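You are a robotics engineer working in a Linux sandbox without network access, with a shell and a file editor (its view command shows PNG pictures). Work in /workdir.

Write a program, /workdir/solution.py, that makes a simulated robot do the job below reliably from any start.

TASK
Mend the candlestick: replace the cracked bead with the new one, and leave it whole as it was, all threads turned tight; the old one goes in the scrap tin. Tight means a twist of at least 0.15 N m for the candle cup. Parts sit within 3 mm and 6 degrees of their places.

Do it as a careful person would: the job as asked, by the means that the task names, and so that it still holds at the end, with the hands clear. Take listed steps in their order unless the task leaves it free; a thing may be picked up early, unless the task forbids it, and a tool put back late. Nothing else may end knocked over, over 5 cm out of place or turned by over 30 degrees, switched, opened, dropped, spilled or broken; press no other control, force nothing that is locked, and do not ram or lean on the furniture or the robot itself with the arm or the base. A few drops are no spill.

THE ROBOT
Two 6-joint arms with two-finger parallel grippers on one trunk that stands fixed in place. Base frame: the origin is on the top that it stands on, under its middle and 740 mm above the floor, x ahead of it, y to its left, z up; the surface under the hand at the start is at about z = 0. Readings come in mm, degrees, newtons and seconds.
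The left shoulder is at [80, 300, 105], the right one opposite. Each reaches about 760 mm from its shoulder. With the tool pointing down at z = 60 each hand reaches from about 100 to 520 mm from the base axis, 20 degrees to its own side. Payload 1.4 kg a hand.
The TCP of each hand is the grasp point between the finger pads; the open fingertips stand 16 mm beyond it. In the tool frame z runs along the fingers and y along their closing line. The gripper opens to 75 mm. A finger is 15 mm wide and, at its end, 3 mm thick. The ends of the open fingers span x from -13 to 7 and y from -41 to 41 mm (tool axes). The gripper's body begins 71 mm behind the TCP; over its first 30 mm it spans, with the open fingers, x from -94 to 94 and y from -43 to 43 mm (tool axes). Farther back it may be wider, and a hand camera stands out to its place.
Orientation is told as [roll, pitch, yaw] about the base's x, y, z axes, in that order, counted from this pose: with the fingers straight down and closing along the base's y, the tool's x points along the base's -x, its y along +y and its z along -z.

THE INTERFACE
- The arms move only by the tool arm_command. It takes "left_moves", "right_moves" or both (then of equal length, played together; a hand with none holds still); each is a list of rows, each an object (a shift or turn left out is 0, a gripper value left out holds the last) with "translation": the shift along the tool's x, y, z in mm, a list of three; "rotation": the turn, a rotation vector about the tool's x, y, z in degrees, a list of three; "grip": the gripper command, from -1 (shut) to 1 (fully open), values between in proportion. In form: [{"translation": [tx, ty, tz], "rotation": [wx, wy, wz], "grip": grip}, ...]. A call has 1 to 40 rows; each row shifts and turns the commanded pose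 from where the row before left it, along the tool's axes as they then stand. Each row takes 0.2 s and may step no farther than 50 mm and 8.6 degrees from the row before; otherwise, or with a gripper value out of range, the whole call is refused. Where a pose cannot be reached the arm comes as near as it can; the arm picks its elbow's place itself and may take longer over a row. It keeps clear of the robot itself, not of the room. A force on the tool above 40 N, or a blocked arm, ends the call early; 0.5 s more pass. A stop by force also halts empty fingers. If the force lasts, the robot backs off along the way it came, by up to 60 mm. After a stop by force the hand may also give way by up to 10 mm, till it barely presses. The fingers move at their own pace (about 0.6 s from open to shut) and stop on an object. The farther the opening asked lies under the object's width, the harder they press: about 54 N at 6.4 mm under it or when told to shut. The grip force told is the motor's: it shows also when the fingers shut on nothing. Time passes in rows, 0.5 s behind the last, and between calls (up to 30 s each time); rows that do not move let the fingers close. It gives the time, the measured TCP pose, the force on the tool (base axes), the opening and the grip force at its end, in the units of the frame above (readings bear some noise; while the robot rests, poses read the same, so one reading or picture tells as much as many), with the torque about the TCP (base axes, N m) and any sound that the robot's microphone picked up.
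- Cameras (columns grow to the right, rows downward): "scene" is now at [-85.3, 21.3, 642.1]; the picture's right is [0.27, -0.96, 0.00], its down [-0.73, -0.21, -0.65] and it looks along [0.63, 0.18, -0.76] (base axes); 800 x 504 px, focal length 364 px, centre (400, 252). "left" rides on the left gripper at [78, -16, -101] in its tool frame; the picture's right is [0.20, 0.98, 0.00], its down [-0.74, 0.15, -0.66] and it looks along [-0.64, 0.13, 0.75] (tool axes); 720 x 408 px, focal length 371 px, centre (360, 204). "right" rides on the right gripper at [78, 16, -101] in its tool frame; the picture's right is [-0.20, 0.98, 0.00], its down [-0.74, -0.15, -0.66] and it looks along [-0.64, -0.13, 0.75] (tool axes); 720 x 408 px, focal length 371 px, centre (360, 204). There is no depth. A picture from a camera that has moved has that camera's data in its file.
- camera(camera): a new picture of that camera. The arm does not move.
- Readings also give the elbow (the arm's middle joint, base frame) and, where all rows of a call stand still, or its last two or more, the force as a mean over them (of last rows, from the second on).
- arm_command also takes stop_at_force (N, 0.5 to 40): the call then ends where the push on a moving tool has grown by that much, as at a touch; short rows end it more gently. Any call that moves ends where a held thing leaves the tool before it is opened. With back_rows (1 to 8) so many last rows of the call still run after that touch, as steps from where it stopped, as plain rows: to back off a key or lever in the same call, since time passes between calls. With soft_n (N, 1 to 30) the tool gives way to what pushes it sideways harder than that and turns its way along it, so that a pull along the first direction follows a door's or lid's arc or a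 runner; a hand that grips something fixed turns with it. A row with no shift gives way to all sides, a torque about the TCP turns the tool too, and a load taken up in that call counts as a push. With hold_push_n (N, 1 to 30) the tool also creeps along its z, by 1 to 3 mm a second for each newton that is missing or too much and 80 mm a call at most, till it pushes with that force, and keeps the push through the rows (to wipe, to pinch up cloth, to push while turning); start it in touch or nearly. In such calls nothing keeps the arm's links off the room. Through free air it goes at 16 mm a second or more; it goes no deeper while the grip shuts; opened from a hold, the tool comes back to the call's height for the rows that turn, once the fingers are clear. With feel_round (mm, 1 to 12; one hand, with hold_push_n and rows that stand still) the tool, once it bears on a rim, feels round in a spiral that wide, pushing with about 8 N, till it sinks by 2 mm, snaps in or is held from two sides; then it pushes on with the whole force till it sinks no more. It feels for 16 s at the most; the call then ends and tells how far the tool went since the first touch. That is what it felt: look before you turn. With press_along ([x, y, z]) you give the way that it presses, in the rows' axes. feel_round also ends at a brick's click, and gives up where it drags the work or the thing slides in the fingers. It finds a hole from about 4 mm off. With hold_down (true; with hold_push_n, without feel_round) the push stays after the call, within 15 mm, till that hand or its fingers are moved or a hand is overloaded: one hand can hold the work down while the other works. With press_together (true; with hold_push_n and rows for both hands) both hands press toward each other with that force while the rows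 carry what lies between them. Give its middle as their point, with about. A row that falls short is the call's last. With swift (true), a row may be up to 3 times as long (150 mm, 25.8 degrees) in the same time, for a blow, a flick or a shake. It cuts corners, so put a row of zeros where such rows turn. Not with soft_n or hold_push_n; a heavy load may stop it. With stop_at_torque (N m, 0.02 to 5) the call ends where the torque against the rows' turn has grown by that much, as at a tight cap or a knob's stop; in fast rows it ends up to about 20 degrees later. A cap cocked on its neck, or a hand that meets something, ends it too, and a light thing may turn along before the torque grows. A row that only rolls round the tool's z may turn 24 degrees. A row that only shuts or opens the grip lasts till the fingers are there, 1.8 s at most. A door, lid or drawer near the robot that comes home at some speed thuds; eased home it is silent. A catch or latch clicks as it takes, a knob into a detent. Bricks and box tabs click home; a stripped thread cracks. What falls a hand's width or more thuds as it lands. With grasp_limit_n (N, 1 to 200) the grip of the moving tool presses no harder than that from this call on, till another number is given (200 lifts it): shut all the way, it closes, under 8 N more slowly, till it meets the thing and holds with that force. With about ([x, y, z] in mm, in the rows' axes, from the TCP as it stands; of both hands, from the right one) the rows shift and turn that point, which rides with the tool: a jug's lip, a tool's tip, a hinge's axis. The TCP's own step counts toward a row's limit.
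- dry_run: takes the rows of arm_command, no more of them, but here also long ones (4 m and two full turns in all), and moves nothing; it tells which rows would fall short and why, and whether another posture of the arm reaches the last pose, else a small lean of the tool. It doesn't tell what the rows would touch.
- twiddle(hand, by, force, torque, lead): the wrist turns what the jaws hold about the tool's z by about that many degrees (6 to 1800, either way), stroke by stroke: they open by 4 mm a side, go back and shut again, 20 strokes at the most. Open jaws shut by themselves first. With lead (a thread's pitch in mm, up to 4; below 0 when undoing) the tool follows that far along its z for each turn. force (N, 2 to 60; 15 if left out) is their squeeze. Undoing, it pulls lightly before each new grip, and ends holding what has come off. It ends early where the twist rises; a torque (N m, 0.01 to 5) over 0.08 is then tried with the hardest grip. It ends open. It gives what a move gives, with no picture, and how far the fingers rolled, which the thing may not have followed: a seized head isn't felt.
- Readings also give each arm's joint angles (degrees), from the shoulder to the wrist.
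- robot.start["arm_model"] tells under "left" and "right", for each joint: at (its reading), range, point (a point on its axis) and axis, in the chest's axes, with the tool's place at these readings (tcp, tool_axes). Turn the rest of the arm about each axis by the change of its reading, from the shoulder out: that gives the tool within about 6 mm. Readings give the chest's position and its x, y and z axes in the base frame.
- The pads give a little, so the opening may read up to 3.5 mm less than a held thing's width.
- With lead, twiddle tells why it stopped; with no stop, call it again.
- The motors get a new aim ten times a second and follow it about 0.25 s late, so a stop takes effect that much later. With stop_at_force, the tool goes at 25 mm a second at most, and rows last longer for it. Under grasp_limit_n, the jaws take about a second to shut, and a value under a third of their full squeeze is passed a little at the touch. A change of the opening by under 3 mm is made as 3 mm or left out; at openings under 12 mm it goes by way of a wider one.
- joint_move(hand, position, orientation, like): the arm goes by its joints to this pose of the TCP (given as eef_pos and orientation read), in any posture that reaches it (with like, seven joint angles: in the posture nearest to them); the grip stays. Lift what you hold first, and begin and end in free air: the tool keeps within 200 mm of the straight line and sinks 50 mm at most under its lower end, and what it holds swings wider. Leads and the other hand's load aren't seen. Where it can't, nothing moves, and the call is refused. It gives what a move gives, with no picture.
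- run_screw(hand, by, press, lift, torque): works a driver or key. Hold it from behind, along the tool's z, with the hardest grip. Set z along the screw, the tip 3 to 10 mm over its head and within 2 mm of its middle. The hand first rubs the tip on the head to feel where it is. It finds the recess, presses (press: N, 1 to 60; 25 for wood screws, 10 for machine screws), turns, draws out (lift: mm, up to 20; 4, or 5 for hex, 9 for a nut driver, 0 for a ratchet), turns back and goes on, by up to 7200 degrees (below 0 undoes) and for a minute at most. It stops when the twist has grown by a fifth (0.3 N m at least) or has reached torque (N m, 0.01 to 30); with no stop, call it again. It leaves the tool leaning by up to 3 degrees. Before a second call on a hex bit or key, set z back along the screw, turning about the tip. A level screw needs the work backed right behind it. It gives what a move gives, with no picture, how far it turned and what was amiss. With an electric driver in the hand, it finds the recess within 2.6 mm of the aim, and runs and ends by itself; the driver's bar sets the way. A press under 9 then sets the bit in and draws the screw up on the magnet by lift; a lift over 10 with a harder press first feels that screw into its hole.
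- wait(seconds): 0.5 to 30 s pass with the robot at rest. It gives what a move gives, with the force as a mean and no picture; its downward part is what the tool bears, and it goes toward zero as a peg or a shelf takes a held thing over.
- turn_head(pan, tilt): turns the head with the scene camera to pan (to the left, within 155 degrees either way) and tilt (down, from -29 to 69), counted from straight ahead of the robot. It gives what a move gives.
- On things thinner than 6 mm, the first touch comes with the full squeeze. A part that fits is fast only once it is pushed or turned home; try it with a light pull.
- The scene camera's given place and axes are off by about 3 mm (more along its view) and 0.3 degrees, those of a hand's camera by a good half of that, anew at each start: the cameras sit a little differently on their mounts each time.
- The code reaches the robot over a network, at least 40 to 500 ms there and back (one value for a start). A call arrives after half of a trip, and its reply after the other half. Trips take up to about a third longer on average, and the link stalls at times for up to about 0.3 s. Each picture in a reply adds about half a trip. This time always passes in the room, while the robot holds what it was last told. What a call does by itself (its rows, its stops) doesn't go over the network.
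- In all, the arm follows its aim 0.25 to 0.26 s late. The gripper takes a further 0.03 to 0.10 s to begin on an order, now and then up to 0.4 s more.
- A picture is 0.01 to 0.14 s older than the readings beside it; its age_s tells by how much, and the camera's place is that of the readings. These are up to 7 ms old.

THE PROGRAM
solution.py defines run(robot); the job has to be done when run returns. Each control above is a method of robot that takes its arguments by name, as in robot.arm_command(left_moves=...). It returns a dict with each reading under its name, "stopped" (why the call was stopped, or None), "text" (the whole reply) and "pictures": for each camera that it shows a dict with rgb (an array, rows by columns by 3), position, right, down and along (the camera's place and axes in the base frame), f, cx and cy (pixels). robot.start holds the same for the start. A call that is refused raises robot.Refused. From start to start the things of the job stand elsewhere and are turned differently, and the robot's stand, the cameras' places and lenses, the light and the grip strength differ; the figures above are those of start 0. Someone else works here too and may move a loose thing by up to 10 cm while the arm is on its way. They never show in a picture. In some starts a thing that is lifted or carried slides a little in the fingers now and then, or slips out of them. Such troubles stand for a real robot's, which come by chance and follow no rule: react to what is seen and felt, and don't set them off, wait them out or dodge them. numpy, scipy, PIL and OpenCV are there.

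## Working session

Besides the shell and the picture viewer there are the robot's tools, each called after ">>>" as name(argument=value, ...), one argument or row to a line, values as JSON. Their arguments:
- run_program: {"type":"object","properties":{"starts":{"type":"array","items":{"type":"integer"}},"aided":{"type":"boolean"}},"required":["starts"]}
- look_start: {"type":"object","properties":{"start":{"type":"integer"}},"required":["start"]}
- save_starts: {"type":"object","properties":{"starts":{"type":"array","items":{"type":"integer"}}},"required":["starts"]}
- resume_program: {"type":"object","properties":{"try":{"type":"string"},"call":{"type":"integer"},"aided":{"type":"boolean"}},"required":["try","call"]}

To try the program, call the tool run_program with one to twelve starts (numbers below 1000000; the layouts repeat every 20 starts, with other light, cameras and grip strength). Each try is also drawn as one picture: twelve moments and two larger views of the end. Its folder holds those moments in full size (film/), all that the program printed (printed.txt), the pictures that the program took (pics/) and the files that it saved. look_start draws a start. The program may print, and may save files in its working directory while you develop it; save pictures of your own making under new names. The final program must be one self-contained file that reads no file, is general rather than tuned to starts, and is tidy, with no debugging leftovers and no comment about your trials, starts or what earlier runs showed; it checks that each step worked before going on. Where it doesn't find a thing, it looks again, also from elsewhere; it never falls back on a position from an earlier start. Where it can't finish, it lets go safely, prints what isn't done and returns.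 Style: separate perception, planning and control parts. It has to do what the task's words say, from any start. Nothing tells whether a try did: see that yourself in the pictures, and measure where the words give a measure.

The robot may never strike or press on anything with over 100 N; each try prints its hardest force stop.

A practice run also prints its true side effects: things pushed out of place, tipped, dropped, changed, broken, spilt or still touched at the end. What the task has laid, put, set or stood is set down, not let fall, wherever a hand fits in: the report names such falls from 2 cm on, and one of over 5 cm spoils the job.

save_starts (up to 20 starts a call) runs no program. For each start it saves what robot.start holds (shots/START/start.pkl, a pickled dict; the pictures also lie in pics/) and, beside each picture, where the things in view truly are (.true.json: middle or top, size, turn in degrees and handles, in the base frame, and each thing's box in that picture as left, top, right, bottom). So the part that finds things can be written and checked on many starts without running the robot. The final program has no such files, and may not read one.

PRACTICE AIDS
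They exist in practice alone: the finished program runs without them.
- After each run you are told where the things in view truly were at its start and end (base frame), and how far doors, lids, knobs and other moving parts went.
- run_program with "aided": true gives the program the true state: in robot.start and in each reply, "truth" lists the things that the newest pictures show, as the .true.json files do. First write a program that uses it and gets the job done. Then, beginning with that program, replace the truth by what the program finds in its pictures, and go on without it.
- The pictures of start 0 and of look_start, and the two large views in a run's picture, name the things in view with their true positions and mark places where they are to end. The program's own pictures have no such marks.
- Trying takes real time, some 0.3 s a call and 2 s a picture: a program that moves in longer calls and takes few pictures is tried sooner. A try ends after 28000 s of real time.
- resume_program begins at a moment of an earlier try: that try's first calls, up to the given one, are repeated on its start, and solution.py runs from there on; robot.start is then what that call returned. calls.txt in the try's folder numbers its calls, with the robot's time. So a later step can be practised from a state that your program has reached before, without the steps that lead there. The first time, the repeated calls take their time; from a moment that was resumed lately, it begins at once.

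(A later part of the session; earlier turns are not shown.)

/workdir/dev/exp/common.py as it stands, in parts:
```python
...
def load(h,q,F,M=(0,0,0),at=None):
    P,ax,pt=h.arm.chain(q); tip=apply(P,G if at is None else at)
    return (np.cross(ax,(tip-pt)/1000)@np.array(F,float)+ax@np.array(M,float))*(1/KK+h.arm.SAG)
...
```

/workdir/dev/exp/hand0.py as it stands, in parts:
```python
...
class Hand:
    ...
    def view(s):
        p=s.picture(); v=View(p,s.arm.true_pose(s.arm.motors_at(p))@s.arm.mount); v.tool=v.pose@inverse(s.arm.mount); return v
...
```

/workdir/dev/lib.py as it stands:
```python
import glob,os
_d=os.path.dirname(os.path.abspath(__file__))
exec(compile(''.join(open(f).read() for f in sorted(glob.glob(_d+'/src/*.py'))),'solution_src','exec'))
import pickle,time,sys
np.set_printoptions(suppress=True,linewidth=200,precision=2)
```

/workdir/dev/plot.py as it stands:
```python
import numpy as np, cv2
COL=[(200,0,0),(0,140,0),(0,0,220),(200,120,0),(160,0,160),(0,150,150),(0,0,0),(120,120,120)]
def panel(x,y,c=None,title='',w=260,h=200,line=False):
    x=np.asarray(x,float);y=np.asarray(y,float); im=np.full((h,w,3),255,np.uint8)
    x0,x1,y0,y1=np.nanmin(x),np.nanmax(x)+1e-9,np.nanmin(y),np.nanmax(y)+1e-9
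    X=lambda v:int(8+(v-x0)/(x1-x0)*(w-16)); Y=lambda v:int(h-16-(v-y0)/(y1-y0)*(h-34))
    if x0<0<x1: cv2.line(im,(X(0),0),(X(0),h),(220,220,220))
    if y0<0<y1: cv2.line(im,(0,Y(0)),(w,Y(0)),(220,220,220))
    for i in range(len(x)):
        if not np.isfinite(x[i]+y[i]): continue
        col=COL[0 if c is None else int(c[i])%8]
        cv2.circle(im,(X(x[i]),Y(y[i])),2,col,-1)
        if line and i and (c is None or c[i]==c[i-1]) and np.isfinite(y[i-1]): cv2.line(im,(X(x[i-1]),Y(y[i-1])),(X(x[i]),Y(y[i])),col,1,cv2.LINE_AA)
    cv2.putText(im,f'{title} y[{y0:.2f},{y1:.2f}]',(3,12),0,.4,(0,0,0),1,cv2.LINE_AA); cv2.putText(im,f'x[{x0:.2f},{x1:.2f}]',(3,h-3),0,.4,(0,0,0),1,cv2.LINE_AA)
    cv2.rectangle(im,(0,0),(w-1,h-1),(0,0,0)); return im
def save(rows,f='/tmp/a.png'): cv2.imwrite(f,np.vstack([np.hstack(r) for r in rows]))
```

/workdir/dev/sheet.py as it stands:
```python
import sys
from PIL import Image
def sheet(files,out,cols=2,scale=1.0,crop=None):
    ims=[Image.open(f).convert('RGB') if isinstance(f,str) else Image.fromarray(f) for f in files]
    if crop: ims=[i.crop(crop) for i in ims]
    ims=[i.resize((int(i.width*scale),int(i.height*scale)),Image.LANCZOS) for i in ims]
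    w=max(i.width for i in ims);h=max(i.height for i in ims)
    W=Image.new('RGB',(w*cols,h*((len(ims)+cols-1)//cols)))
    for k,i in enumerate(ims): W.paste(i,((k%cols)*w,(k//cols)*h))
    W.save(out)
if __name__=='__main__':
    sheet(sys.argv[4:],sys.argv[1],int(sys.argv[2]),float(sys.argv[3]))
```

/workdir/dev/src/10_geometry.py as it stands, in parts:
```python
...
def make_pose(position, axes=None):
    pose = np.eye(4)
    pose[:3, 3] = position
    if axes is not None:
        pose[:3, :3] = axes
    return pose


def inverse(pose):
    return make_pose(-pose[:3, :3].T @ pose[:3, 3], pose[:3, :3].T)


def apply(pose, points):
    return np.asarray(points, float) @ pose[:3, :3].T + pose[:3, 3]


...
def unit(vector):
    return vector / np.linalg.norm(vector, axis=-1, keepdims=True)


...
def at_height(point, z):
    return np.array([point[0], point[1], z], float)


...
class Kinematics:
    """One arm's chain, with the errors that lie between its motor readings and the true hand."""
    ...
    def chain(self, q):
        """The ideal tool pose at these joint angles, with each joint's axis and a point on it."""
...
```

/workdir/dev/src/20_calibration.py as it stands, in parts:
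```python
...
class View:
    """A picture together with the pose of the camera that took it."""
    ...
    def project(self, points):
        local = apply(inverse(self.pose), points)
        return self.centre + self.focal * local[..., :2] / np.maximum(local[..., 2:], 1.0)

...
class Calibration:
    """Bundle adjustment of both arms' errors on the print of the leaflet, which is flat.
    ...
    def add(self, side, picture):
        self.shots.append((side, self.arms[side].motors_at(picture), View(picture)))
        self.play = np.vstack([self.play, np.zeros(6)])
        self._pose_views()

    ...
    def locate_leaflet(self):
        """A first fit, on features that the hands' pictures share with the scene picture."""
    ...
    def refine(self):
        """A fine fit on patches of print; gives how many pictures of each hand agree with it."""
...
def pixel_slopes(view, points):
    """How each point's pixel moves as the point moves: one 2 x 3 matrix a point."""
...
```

View /tmp/a.png

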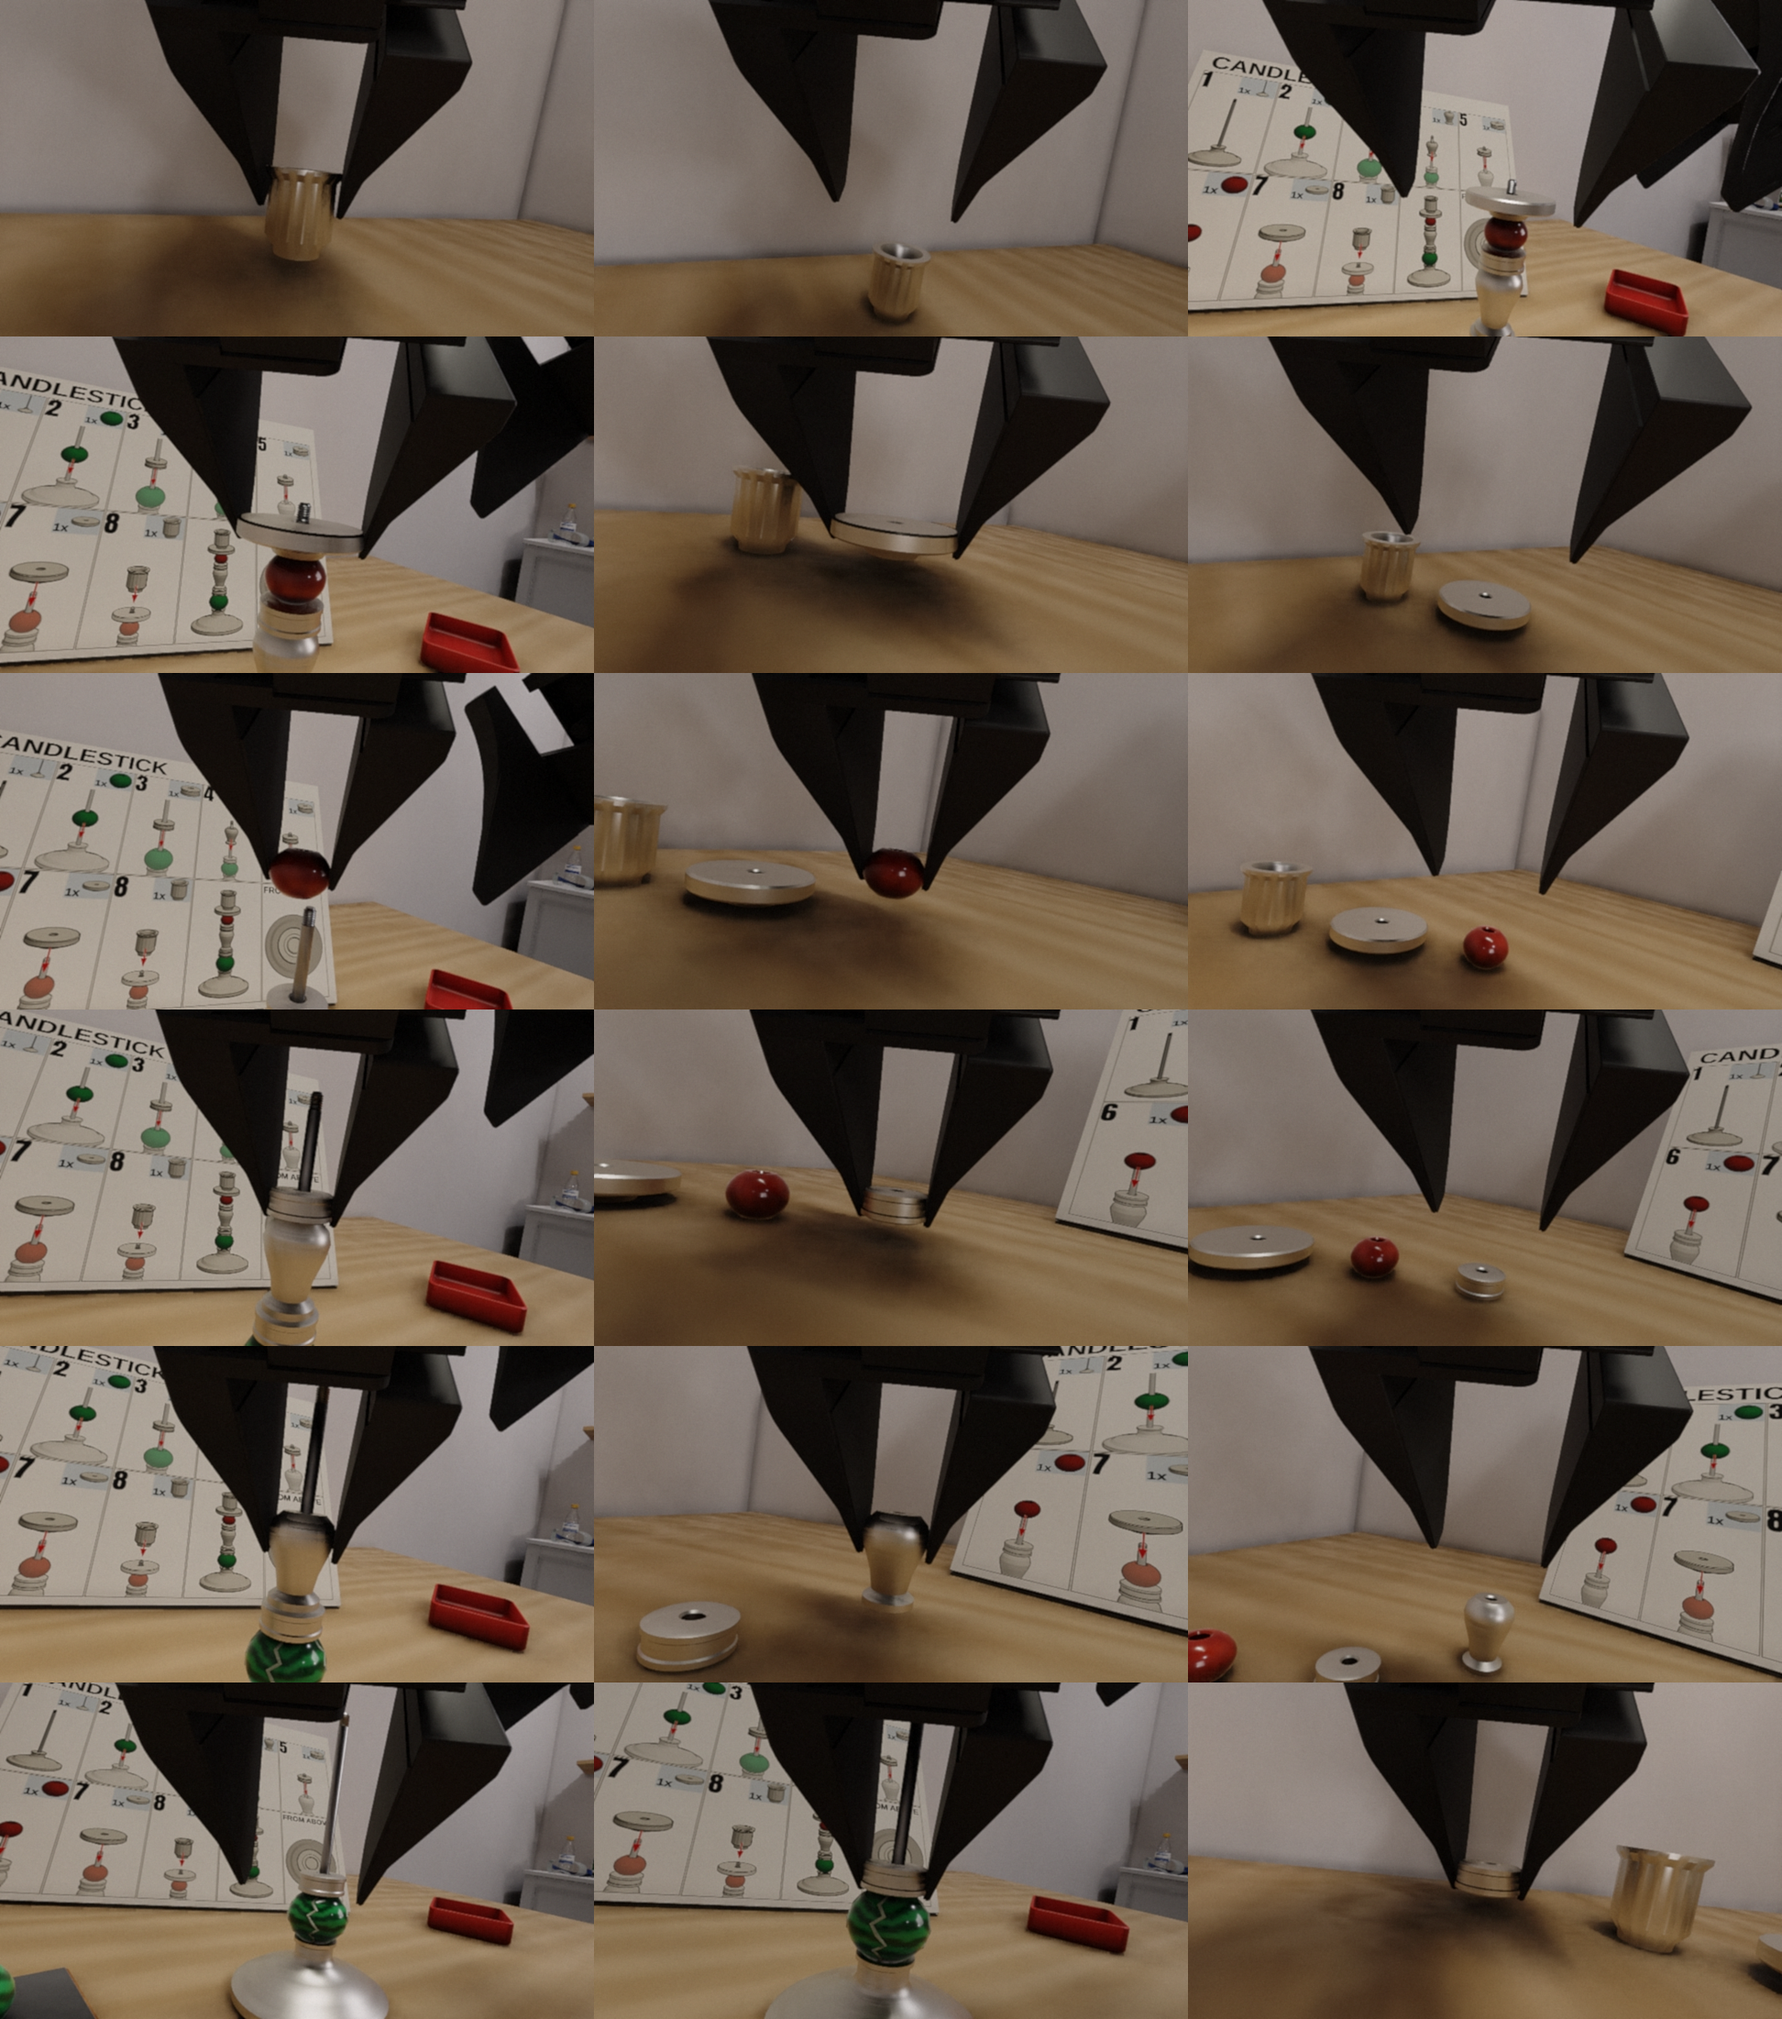

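```bash
cd /workdir/dev; cat t_tip.py; echo; cat t_cal.py; ls ../runs | tr '\n' ' '; python sheet.py /tmp/a.png 3 0.8 ../shots/{0,1,2,3,8,9}/pics/000_left.png
```

```text
from lib import *
for s in list(range(8))+['004_start0','004_start20','004_start4']:
    d=pickle.load(open(f'../shots/{s}/start.pkl','rb')) if isinstance(s,int) else pickle.load(open(f'../runs/{s}/log.pkl','rb'))[0][0][1]
    o=[]
    for side in('left','right'):
        g=cv2.GaussianBlur(d['pictures'][side]['rgb'][...,0].astype(np.float32),(0,0),.7)
        k=Kinematics(side,d); v=View(d['pictures'][side],k.told_mount)
        for y in(-38.5,38.5):
            u=v.project([0,y,16]).round().astype(int)
            w=g[u[1]-25:u[1]+25,u[0]-25:u[0]+25]; W=cv2.resize(w,None,fx=8,fy=8,interpolation=cv2.INTER_CUBIC)
            ys,xs=np.nonzero(W<(np.percentile(w,70)+w.min())/2); t=ys.min()
            p=np.array([xs[ys<t+24].mean(),t])/8+u-25
            o.append((p.round(1),(p-v.project([0,y,16])).round(1)))
    print(s,*[a for a,b in o],'|',*[b for a,b in o])

from lib import *
for run in('004_start0','004_start20','004_start4'):
    data,truth=pickle.load(open(f'../runs/{run}/log.pkl','rb'))
    st=data[0][1]; arms={s:Kinematics(s,st) for s in('left','right')}
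    cal=Calibration(arms,st['pictures']['scene'])
    for s,r,p,tag in data[1:11]+data[35:45]: cal.add(s,p)
    t=time.time(); print(cal.locate_leaflet(),time.time()-t,cal.leaflet[:3,3],heading_of(cal.leaflet[:3,0]),len(cal.marks)); print(cal.errors)
    for k in range(2): print(cal.refine(),time.time()-t); 
    print(cal.errors,cal.scene_error,cal.leaflet[:3,3],cal.leaflet[2,:3])
    pred=[arms[s].true_pose(arms[s].motors_at(p))@arms[s].mount for s,r,p,tag in data[11:23]]
    # held-out: free the play of extra views, keep the rest
    import copy
    cal2=copy.deepcopy(cal)
    for s,r,p,tag in data[11:23]+data[45:57]: cal2.add(s,p)
    cal2.refine();cal2.refine()
    G=cal.leaflet@inverse(cal2.leaflet)
    e=[]
    for (s,m,v),P in zip(cal2.shots[20:32],pred):
        a=v.pose@inverse(arms[s].mount); b=P@inverse(arms[s].mount)
        e.append(np.r_[a[:3,3]-b[:3,3],to_rotvec(a[:3,:3]@b[:3,:3].T)])
    print('held out',np.mean(e,0),np.std(e,0))
002_start0 003_start0 004_start0 004_start20 004_start4 005_start17 006_start17 007_start17 008_start17 009_start17 010_start17 011_start17 012_start17 013_start17 014_start17 015_start17 016_start17 017_start17 018_start17 019_start17 020_start17 021_start17 022_start17 023_start17 
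```

View /tmp/a.png

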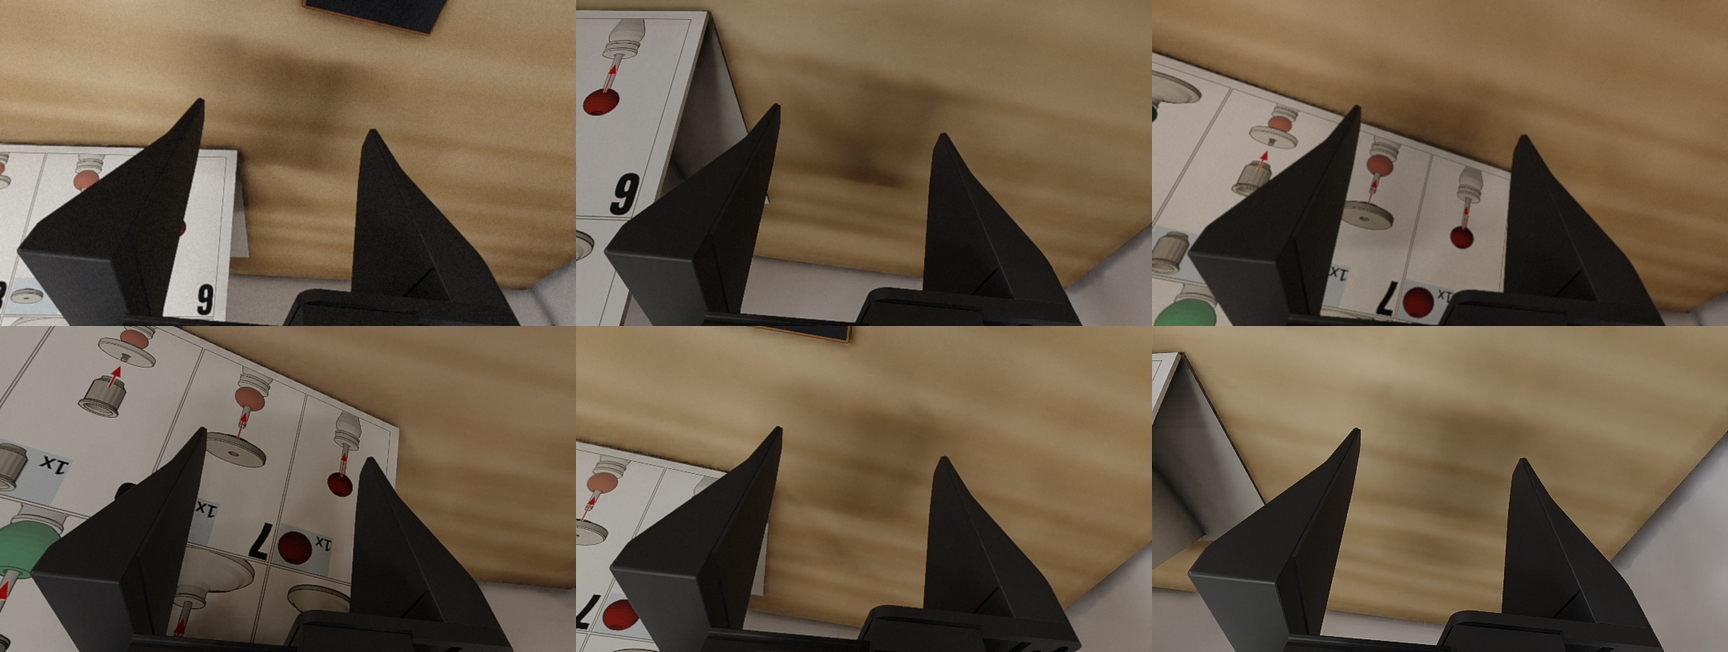

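```bash
cd /workdir/dev; cat > t_tip2.py <<'E'
from lib import *
from scipy.optimize import least_squares
def tip(grey,near):
    x,y=near.round().astype(int)
    w=cv2.resize(grey[y-25:y+25,x-25:x+25].astype(np.float32),None,fx=8,fy=8,interpolation=cv2.INTER_CUBIC)
    lab,_=ndimage.label(w<(np.percentile(w,70)+np.percentile(w,3))/2)
    ys,xs=np.nonzero(lab==np.bincount(lab[lab>0]).argmax()); t=ys.min()
    return (np.array([xs[ys<t+24].mean(),t])+.5)/8-.5+[x-25,y-25]
for side in('left','right'):
  O=[]
  for s in range(20):
    d=pickle.load(open(f'../shots/{s}/start.pkl','rb'))
    g=cv2.GaussianBlur(d['pictures'][side]['rgb'][...,0],(0,0),.7)
    k=Kinematics(side,d); v=View(d['pictures'][side],k.told_mount)
    P=np.array([[-6,y,16] for y in(-39,39)]); px=np.array([tip(g,u) for u in v.project(P)])
    r=least_squares(lambda t:(v.project(P-t)-px).ravel(),np.zeros(3))
    O.append(np.r_[r.x,r.fun]); print(s,k.told_mount[:3,3],v.focal,r.x,r.fun) if side=='left' else 0
  print(np.median(O,0),np.std(O,0))
E
python t_tip2.py
```

```text
0 [  77.75  -15.5  -100.66] 370.6 [-14.75   0.39   4.84] [ 0.39 -2.21 -0.43  2.39]
1 [  77.25  -16.8  -100.84] 370.6 [-11.09   2.07   1.35] [ 0.02 -0.1  -0.02  0.1 ]
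2 [  77.31  -15.13 -100.46] 370.6 [-11.08  -1.58   1.58] [-0.04  0.21  0.04 -0.23]
3 [  78.88  -16.06 -100.59] 370.6 [-13.18   0.57   2.21] [ 0.34 -1.94 -0.37  2.1 ]
4 [  78.06  -15.31 -101.08] 370.6 [-10.81   0.58   0.14] [ 0.02 -0.1  -0.02  0.1 ]
5 [  76.95  -15.4  -101.16] 370.6 [-11.5   -3.14   0.37] [ 0. -0. -0.  0.]
6 [  77.3   -16.97 -100.79] 370.6 [-10.41  -0.63   0.21] [-0.02  0.14  0.03 -0.15]
7 [  77.85  -16.89 -100.84] 370.6 [-11.63   1.88   1.5 ] [ 0.01 -0.06 -0.01  0.06]
8 [  77.04  -15.08 -100.64] 370.6 [-10.94  -0.02  -0.5 ] [ 0.2  -1.11 -0.21  1.2 ]
9 [  77.76  -16.93 -100.7 ] 370.6 [-11.85   0.63   0.82] [ 0.15 -0.84 -0.16  0.91]
10 [  77.55  -15.1  -101.05] 370.6 [-13.42  -0.99   2.45] [ 0.41 -2.3  -0.44  2.49]
11 [  78.81  -15.64 -100.49] 370.6 [-14.11   0.51   3.81] [ 0.39 -2.24 -0.43  2.42]
12 [  76.74  -15.8  -100.76] 370.6 [-11.97   1.12   2.52] [-0.04  0.21  0.04 -0.23]
13 [  77.65  -17.07 -101.01] 370.6 [-9.43  0.99  0.09] [-0.03  0.16  0.03 -0.17]
14 [  77.96  -17.17 -100.87] 370.6 [-13.15   1.21   4.04] [ 0.03 -0.15 -0.03  0.17]
15 [  77.88  -14.9  -100.75] 370.6 [-11.65  -0.91   0.36] [ 0.11 -0.63 -0.12  0.68]
16 [  78.    -15.03 -101.21] 370.6 [-12.8    1.77   3.26] [ 0.09 -0.48 -0.09  0.52]
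17 [  77.13  -15.52 -101.25] 370.6 [-10.62   1.73   3.  ] [ 0.06 -0.34 -0.06  0.36]
18 [  77.01  -15.74 -100.76] 370.6 [-12.41  -1.34   2.08] [ 0.1  -0.55 -0.11  0.6 ]
19 [  76.97  -16.68 -100.63] 370.6 [-12.62   0.56   2.19] [ 0.26 -1.45 -0.28  1.57]
[-11.75   0.56   1.83   0.07  -0.41  -0.08   0.44] [1.3  1.31 1.45 0.15 0.86 0.16 0.93]
[-11.9   -0.36   1.29   0.18   1.01  -0.17  -0.94] [1.28 1.36 1.6  0.19 1.07 0.18 0.99]
```

```bash
cd /workdir/dev; cat > src/15_parts.py <<'E'
# ======================================================================================
# The candlestick: each piece is a turned shape, given as (radius, height) from below.
# ======================================================================================


@dataclass(frozen=True, eq=False)
class Part:
    name: str
    flank: np.ndarray
    grip_height: float
    lean: float = 45.0            # of the fingers; a low part needs more, for the hand to clear the rod
    bore: float = 3.7             # radius of the opening in its top

    @property
    def height(self):
        return self.flank[-1, 1]

    @property
    def radius(self):
        return self.flank[:, 0].max()

    @property
    def profile(self):
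        return np.vstack([self.flank, (self.bore, self.height)])


def bead_flank(radius, height, flat):
    angles = np.linspace(-1, 1, 9) * np.arccos(flat / radius)
    return np.c_[radius * np.cos(angles), height / 2 * (1 + np.sin(angles) / np.sin(angles[-1]))]


FOOT = np.array([(47, 0), (47, 4.5), (44, 7.5), (35, 13), (24, 18), (13.5, 22), (11.5, 25), (11.5, 33),
                 (13, 33.5), (13, 36)])
ROD_RADIUS, ROD_TOP = 3.0, 170.0
COLLAR_FLANK = np.array([(13.8, 0), (13.8, 12)])

OLD_BEAD = Part("cracked bead", bead_flank(18, 28, 11.3), 14, lean=55)
NEW_BEAD = Part("new bead", OLD_BEAD.flank, 14, lean=55)
LOWER_COLLAR = Part("lower collar", COLLAR_FLANK, 8)
BALUSTER = Part("baluster", np.array([(11.5, 0), (11.5, 3), (7.5, 6), (9, 12), (13, 22), (14.7, 29), (14.4, 34),
                                      (12.5, 38), (10, 40)]), 30)
UPPER_COLLAR = Part("upper collar", COLLAR_FLANK, 8)
RED_BEAD = Part("red bead", bead_flank(13.3, 20, 6.5), 10.5)
DRIP_PAN = Part("drip pan", np.array([(11, 0), (12, 3), (27, 7.5), (27, 13.5)]), 11)
CUP = Part("candle cup", np.array([(10, 0), (10.5, 5), (14.7, 9), (14.7, 32), (16.8, 35), (16.8, 37.5)]), 33,
           bore=11.5)
ABOVE_BEAD = [LOWER_COLLAR, BALUSTER, UPPER_COLLAR, RED_BEAD, DRIP_PAN]


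def stack_height(parts):
    """Height above the table of the top of these parts, threaded on the foot in this order."""
    return FOOT[-1, 1] + sum(part.height for part in parts)


def stack_profile(parts):
    pieces = [FOOT] + [part.flank + (0, stack_height(parts[:n])) for n, part in enumerate(parts)]
    top = stack_height(parts)
    rod = [(ROD_RADIUS, top), (ROD_RADIUS, ROD_TOP), (0, ROD_TOP)]
    return np.vstack(pieces + [[(CUP.bore, top)] if CUP in parts else rod])
E
cat > src/30_outlines.py <<'E'
# ======================================================================================
# Perception, part 2: fitting the outline of a turned shape to the edges in pictures.
# ======================================================================================


def outline(profile, eye, spacing=1.5):
    """The edges that an eye sees of a turned shape: points and directions, in the shape's frame."""
    profile = profile[np.r_[True, np.linalg.norm(np.diff(profile, axis=0), axis=1) > 1e-6]]
    steps = np.diff(profile, axis=0)
    normals = unit(steps)[:, ::-1] * (1, -1)
    distance, bearing = np.hypot(eye[0], eye[1]), np.arctan2(eye[1], eye[0])
    # A band between two corners faces the eye where  across * cos(angle from the eye) > rise.
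    across = normals[:, 0] * distance
    rise = normals[:, 0] * profile[:-1, 0] + normals[:, 1] * (profile[:-1, 1] - eye[2])
    rows = []                                     # radius, height, angle, and the edge's direction
    for n, (radius, height) in enumerate(profile):
        angles = np.linspace(-np.pi, np.pi, int(2 * np.pi * radius / spacing), endpoint=False)
        bands = slice(max(n - 1, 0), n + 1)
        facing = across[bands, None] * np.cos(angles) > rise[bands, None]
        sharp = len(facing) == 1 or normals[n - 1] @ normals[n] < 0.72
        rows += [(radius, height, angle, 0, 1, 0) for angle in angles[facing.any(0) & (sharp | ~facing.all(0))]]
    for n in np.flatnonzero(np.abs(rise) < across):
        count = max(1, round(np.linalg.norm(steps[n]) / spacing))
        rows += [(*(profile[n] + steps[n] * (k + 0.5) / count), side * np.arccos(rise[n] / across[n]),
                  steps[n, 0], 0, steps[n, 1]) for k in range(count) for side in (-1, 1)]
    radius, height, angle, outward, around, upward = np.array(rows).T
    c, s = np.cos(angle + bearing), np.sin(angle + bearing)
    points = np.c_[radius * c, radius * s, height]
    directions = unit(np.c_[outward * c - around * s, outward * s + around * c, upward])
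    way = points[:, None] + unit(eye - points)[:, None] * np.geomspace(1.5, 120, 36)[:, None]
    reach = np.interp(way[..., 2], profile[:, 1] + 1e-6 * np.arange(len(profile)), profile[:, 0], 0, 0)
    seen = np.all(np.hypot(way[..., 0], way[..., 1]) > reach - 0.4, axis=1)
    return points[seen], directions[seen]


class Edges:
    """The colour edges of one view, at several sharpnesses."""

    def __init__(self, view, hidden=None):
        self.view = view
        self.hidden = np.zeros(view.rgb.shape[:2], bool) if hidden is None else hidden
        self.tensors = {}

    def _tensor(self, blur):
        if blur not in self.tensors:
            light = self.view.rgb.astype(np.float32)
            light = np.log(cv2.GaussianBlur(light, (0, 0), blur) + 0.25 * light.mean())
            light = light - 0.6 * light.mean(axis=2, keepdims=True)
            x, y = (cv2.Sobel(light, cv2.CV_32F, n, 1 - n, ksize=1) * np.hypot(blur, 1.0) for n in (1, 0))
            tensor = np.dstack([(x * x).sum(2), (x * y).sum(2), (y * y).sum(2)])
            tensor[self.hidden] = 0
            self.tensors[blur] = tensor
        return self.tensors[blur]

    def support(self, points, directions, motions, blur):
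        """For each rigid motion of the edge points, how well each lies on an edge that runs its way."""
        along = unit(np.einsum("nij,nj->ni", pixel_slopes(self.view, points), directions)).astype(np.float32)
        to_camera = (inverse(self.view.pose) @ motions)[:, :3].astype(np.float32)
        local = to_camera[..., :3] @ points.T.astype(np.float32) + to_camera[..., 3:]
        flat = self.view.focal * local[:, :2] / np.maximum(local[:, 2:], 1)
        columns, rows = (np.float32(flat[:, n] + self.view.centre[n]) for n in (0, 1))
        xx, xy, yy = np.moveaxis(cv2.remap(self._tensor(blur), columns, rows, cv2.INTER_LINEAR), 2, 0)
        lengthwise = xx * along[:, 0] ** 2 + 2 * xy * along[:, 0] * along[:, 1] + yy * along[:, 1] ** 2
        crosswise = xx + yy - 2 * lengthwise
        return crosswise / (xx + yy + 0.05 * np.sqrt(xx + yy) + 0.03 ** 2)
E
cat > t11.py <<'E'
from lib import *
from sheet import sheet
V=pickle.load(open('../runs/017_start17/log.pkl','rb'))
def mk(v): return View({'rgb':v[2],'f':v[4],'cx':360,'cy':204},v[3])
def draw(view,prof,pose,k=4,half=None,col=(0,255,255),im=None):
    p,d=outline(prof,apply(inverse(pose),view.origin),1.5); px=view.project(apply(pose,p))
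    c=(px.min(0)+px.max(0))/2; half=half or int((px.max(0)-px.min(0)).max()/2+12); k=200/half
    M=np.array([[-k,0,200+k*c[0]],[0,-k,200+k*c[1]]])
    im=cv2.warpAffine(view.rgb,M,(400,400),flags=cv2.INTER_CUBIC)
    im=np.uint8(255*(im/255.)**.75)
    for u in px@M[:,:2].T+M[:,2]: cv2.circle(im,tuple(np.int32(u*16)),12,col,-1,cv2.LINE_AA,4)
    return im
def fit(edges,prof,pose,reach=6):
    pose=pose.copy()
    for blur,step,n in((2.5,1.,reach),(1.4,.5,3),(.8,.2,3)):
        g=np.array(list(itertools.product(range(-n,n+1),range(-n,n+1),range(-min(n,3),min(n,3)+1))))*step
        M=np.tile(np.eye(4),(len(g),1,1)); M[:,:3,3]=g; S=0;N=0
        for e in edges:
            p,d=outline(prof,apply(inverse(pose),e.view.origin)); s=e.support(apply(pose,p),d@pose[:3,:3].T,M,blur); S=S+s.sum(1); N+=len(p)
        pose=M[S.argmax()]@pose
    return pose,S.max()/N
if __name__=='__main__':
  ims=[]
  for name,part,idx in(('candle cup',CUP,(3,9,10,17,37)),('drip pan',DRIP_PAN,(10,16,17,24)),('jasper bead',RED_BEAD,(17,23,24)),('silver collar',UPPER_COLLAR,(24,30,31)),('silver baluster',BALUSTER,(31,))):
    t=min([t for t in V[idx[0]][6] if t['name']==name],key=lambda t:t['centre'][2])
    E=[Edges(mk(V[i])) for i in idx]; t0=time.time()
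    P,s=fit(E,part.profile,make_pose(at_height(t['centre'],0))); print(name,t['centre'],P[:3,3],s,time.time()-t0)
    ims+=[draw(e.view,part.profile,P) for e in E]
  sheet(ims,'/tmp/a.png',4)
E
python t11.py
```

```text
candle cup [267.0, 541.0, 19.0] [262.6 538.1   0.7] 0.3870906631753976 1.758986473083496
drip pan [306.0, 493.0, 7.0] [302.1 492.9  -0.8] 0.6560801096318484 0.7591836452484131
jasper bead [338.0, 440.0, 10.0] [335.9 440.1  -1.6] 0.5938742968024774 0.49292850494384766
silver collar [360.0, 382.0, 6.0] [356.4 380.4  -1.6] 0.5891625742192441 0.4905092716217041
silver baluster [406.0, 326.0, 20.0] [404.3 324.5  -3. ] 0.6195746530381319 0.17757964134216309
```

View /tmp/a.png

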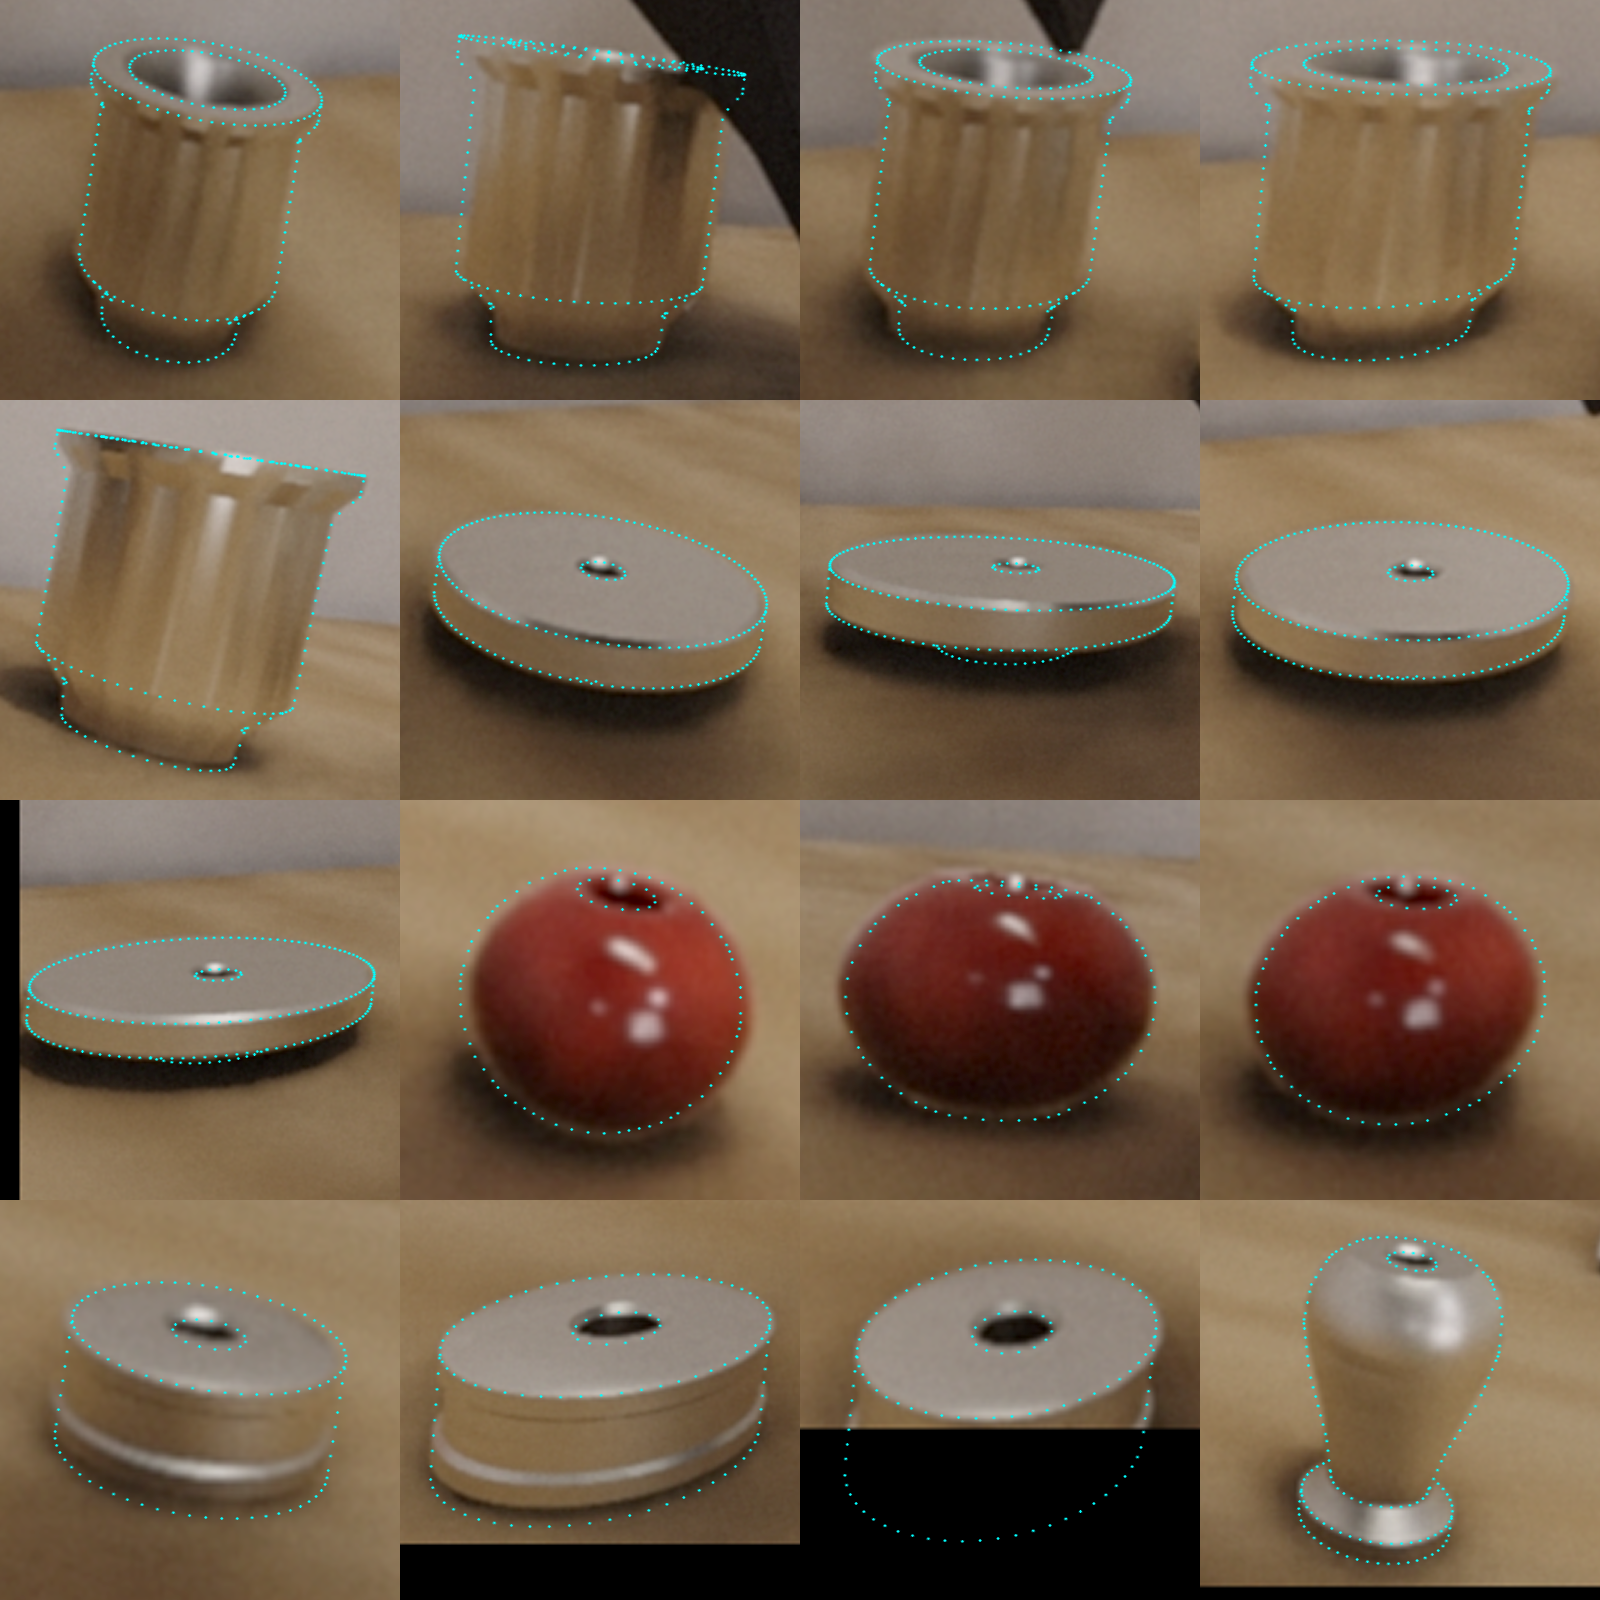

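```bash
cd /workdir/dev; cat > t12.py <<'E'
from lib import *
from plot import *
rows=[]
for run in('004_start0','004_start20','004_start4'):
    data,truth=pickle.load(open(f'../runs/{run}/log.pkl','rb'))
    st=data[0][1]; arms={s:Kinematics(s,st) for s in('left','right')}
    cal=Calibration(arms,st['pictures']['scene'])
    for s,r,p,tag in data[1:11]+data[35:45]: cal.add(s,p)
    cal.locate_leaflet(); cal.refine()
    cal.shots=[];cal.play=np.zeros((0,6))
    for s,r,p,tag in data[1:]:
        if s in arms: cal.add(s,p)
    cal.refine();cal.refine()
    M=np.array([m for s,m,v in cal.shots]); side=np.array([s=='left' for s,m,v in cal.shots]); d=np.diff(M,axis=0,prepend=M[:1])
    rows.append([panel(np.sign(d[:,j])*np.log1p(abs(d[:,j])),cal.play[:,j],side,f'j{j}') for j in range(6)])
save(rows)
E
python t12.py
```

```text
(no output)
```

View /tmp/a.png

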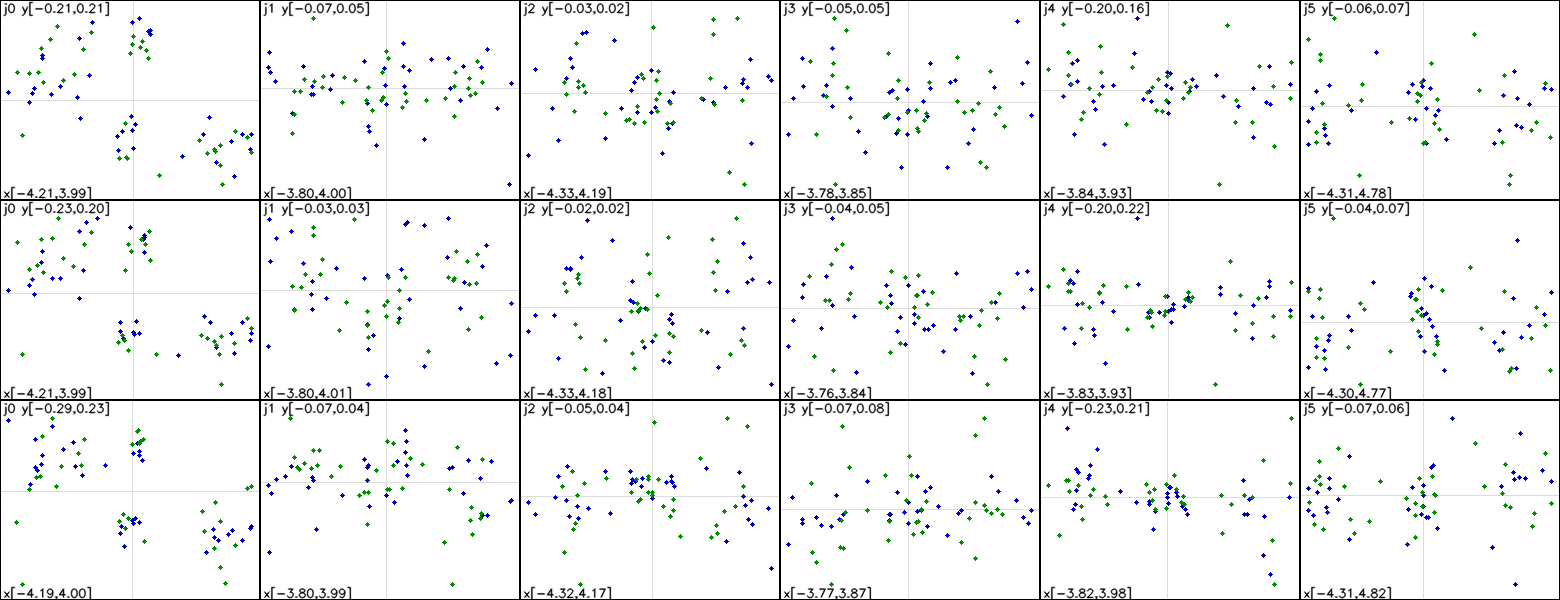

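```bash
cd /workdir/dev; cat > t12.py <<'E'
from lib import *
from plot import *
rows=[]
for run in('004_start0','004_start20','004_start4'):
    data,truth=pickle.load(open(f'../runs/{run}/log.pkl','rb'))
    st=data[0][1]; arms={s:Kinematics(s,st) for s in('left','right')}
    cal=Calibration(arms,st['pictures']['scene'])
    for s,r,p,tag in data[1:11]+data[35:45]: cal.add(s,p)
    cal.locate_leaflet(); cal.refine()
    cal.shots=[];cal.play=np.zeros((0,6)); T=[]
    for s,r,p,tag in data[1:]:
        if s in arms:
            cal.add(s,p); P,ax,pt=arms[s].chain(cal.shots[-1][1])
            T.append(np.cross(ax,(P[:3,3]-pt)/1000)@r[s+'_wrist_force']+ax@r[s+'_wrist_torque'])
    cal.refine();cal.refine(); T=np.array(T)
    M=np.array([m for s,m,v in cal.shots]); side=np.array([s=='left' for s,m,v in cal.shots]); d=np.diff(M,axis=0,prepend=M[:1])
    rows.append([panel(T[:,j],cal.play[:,j],side,f'j{j}') for j in range(6)])
save(rows)
E
python t12.py
```

```text
(no output)
```

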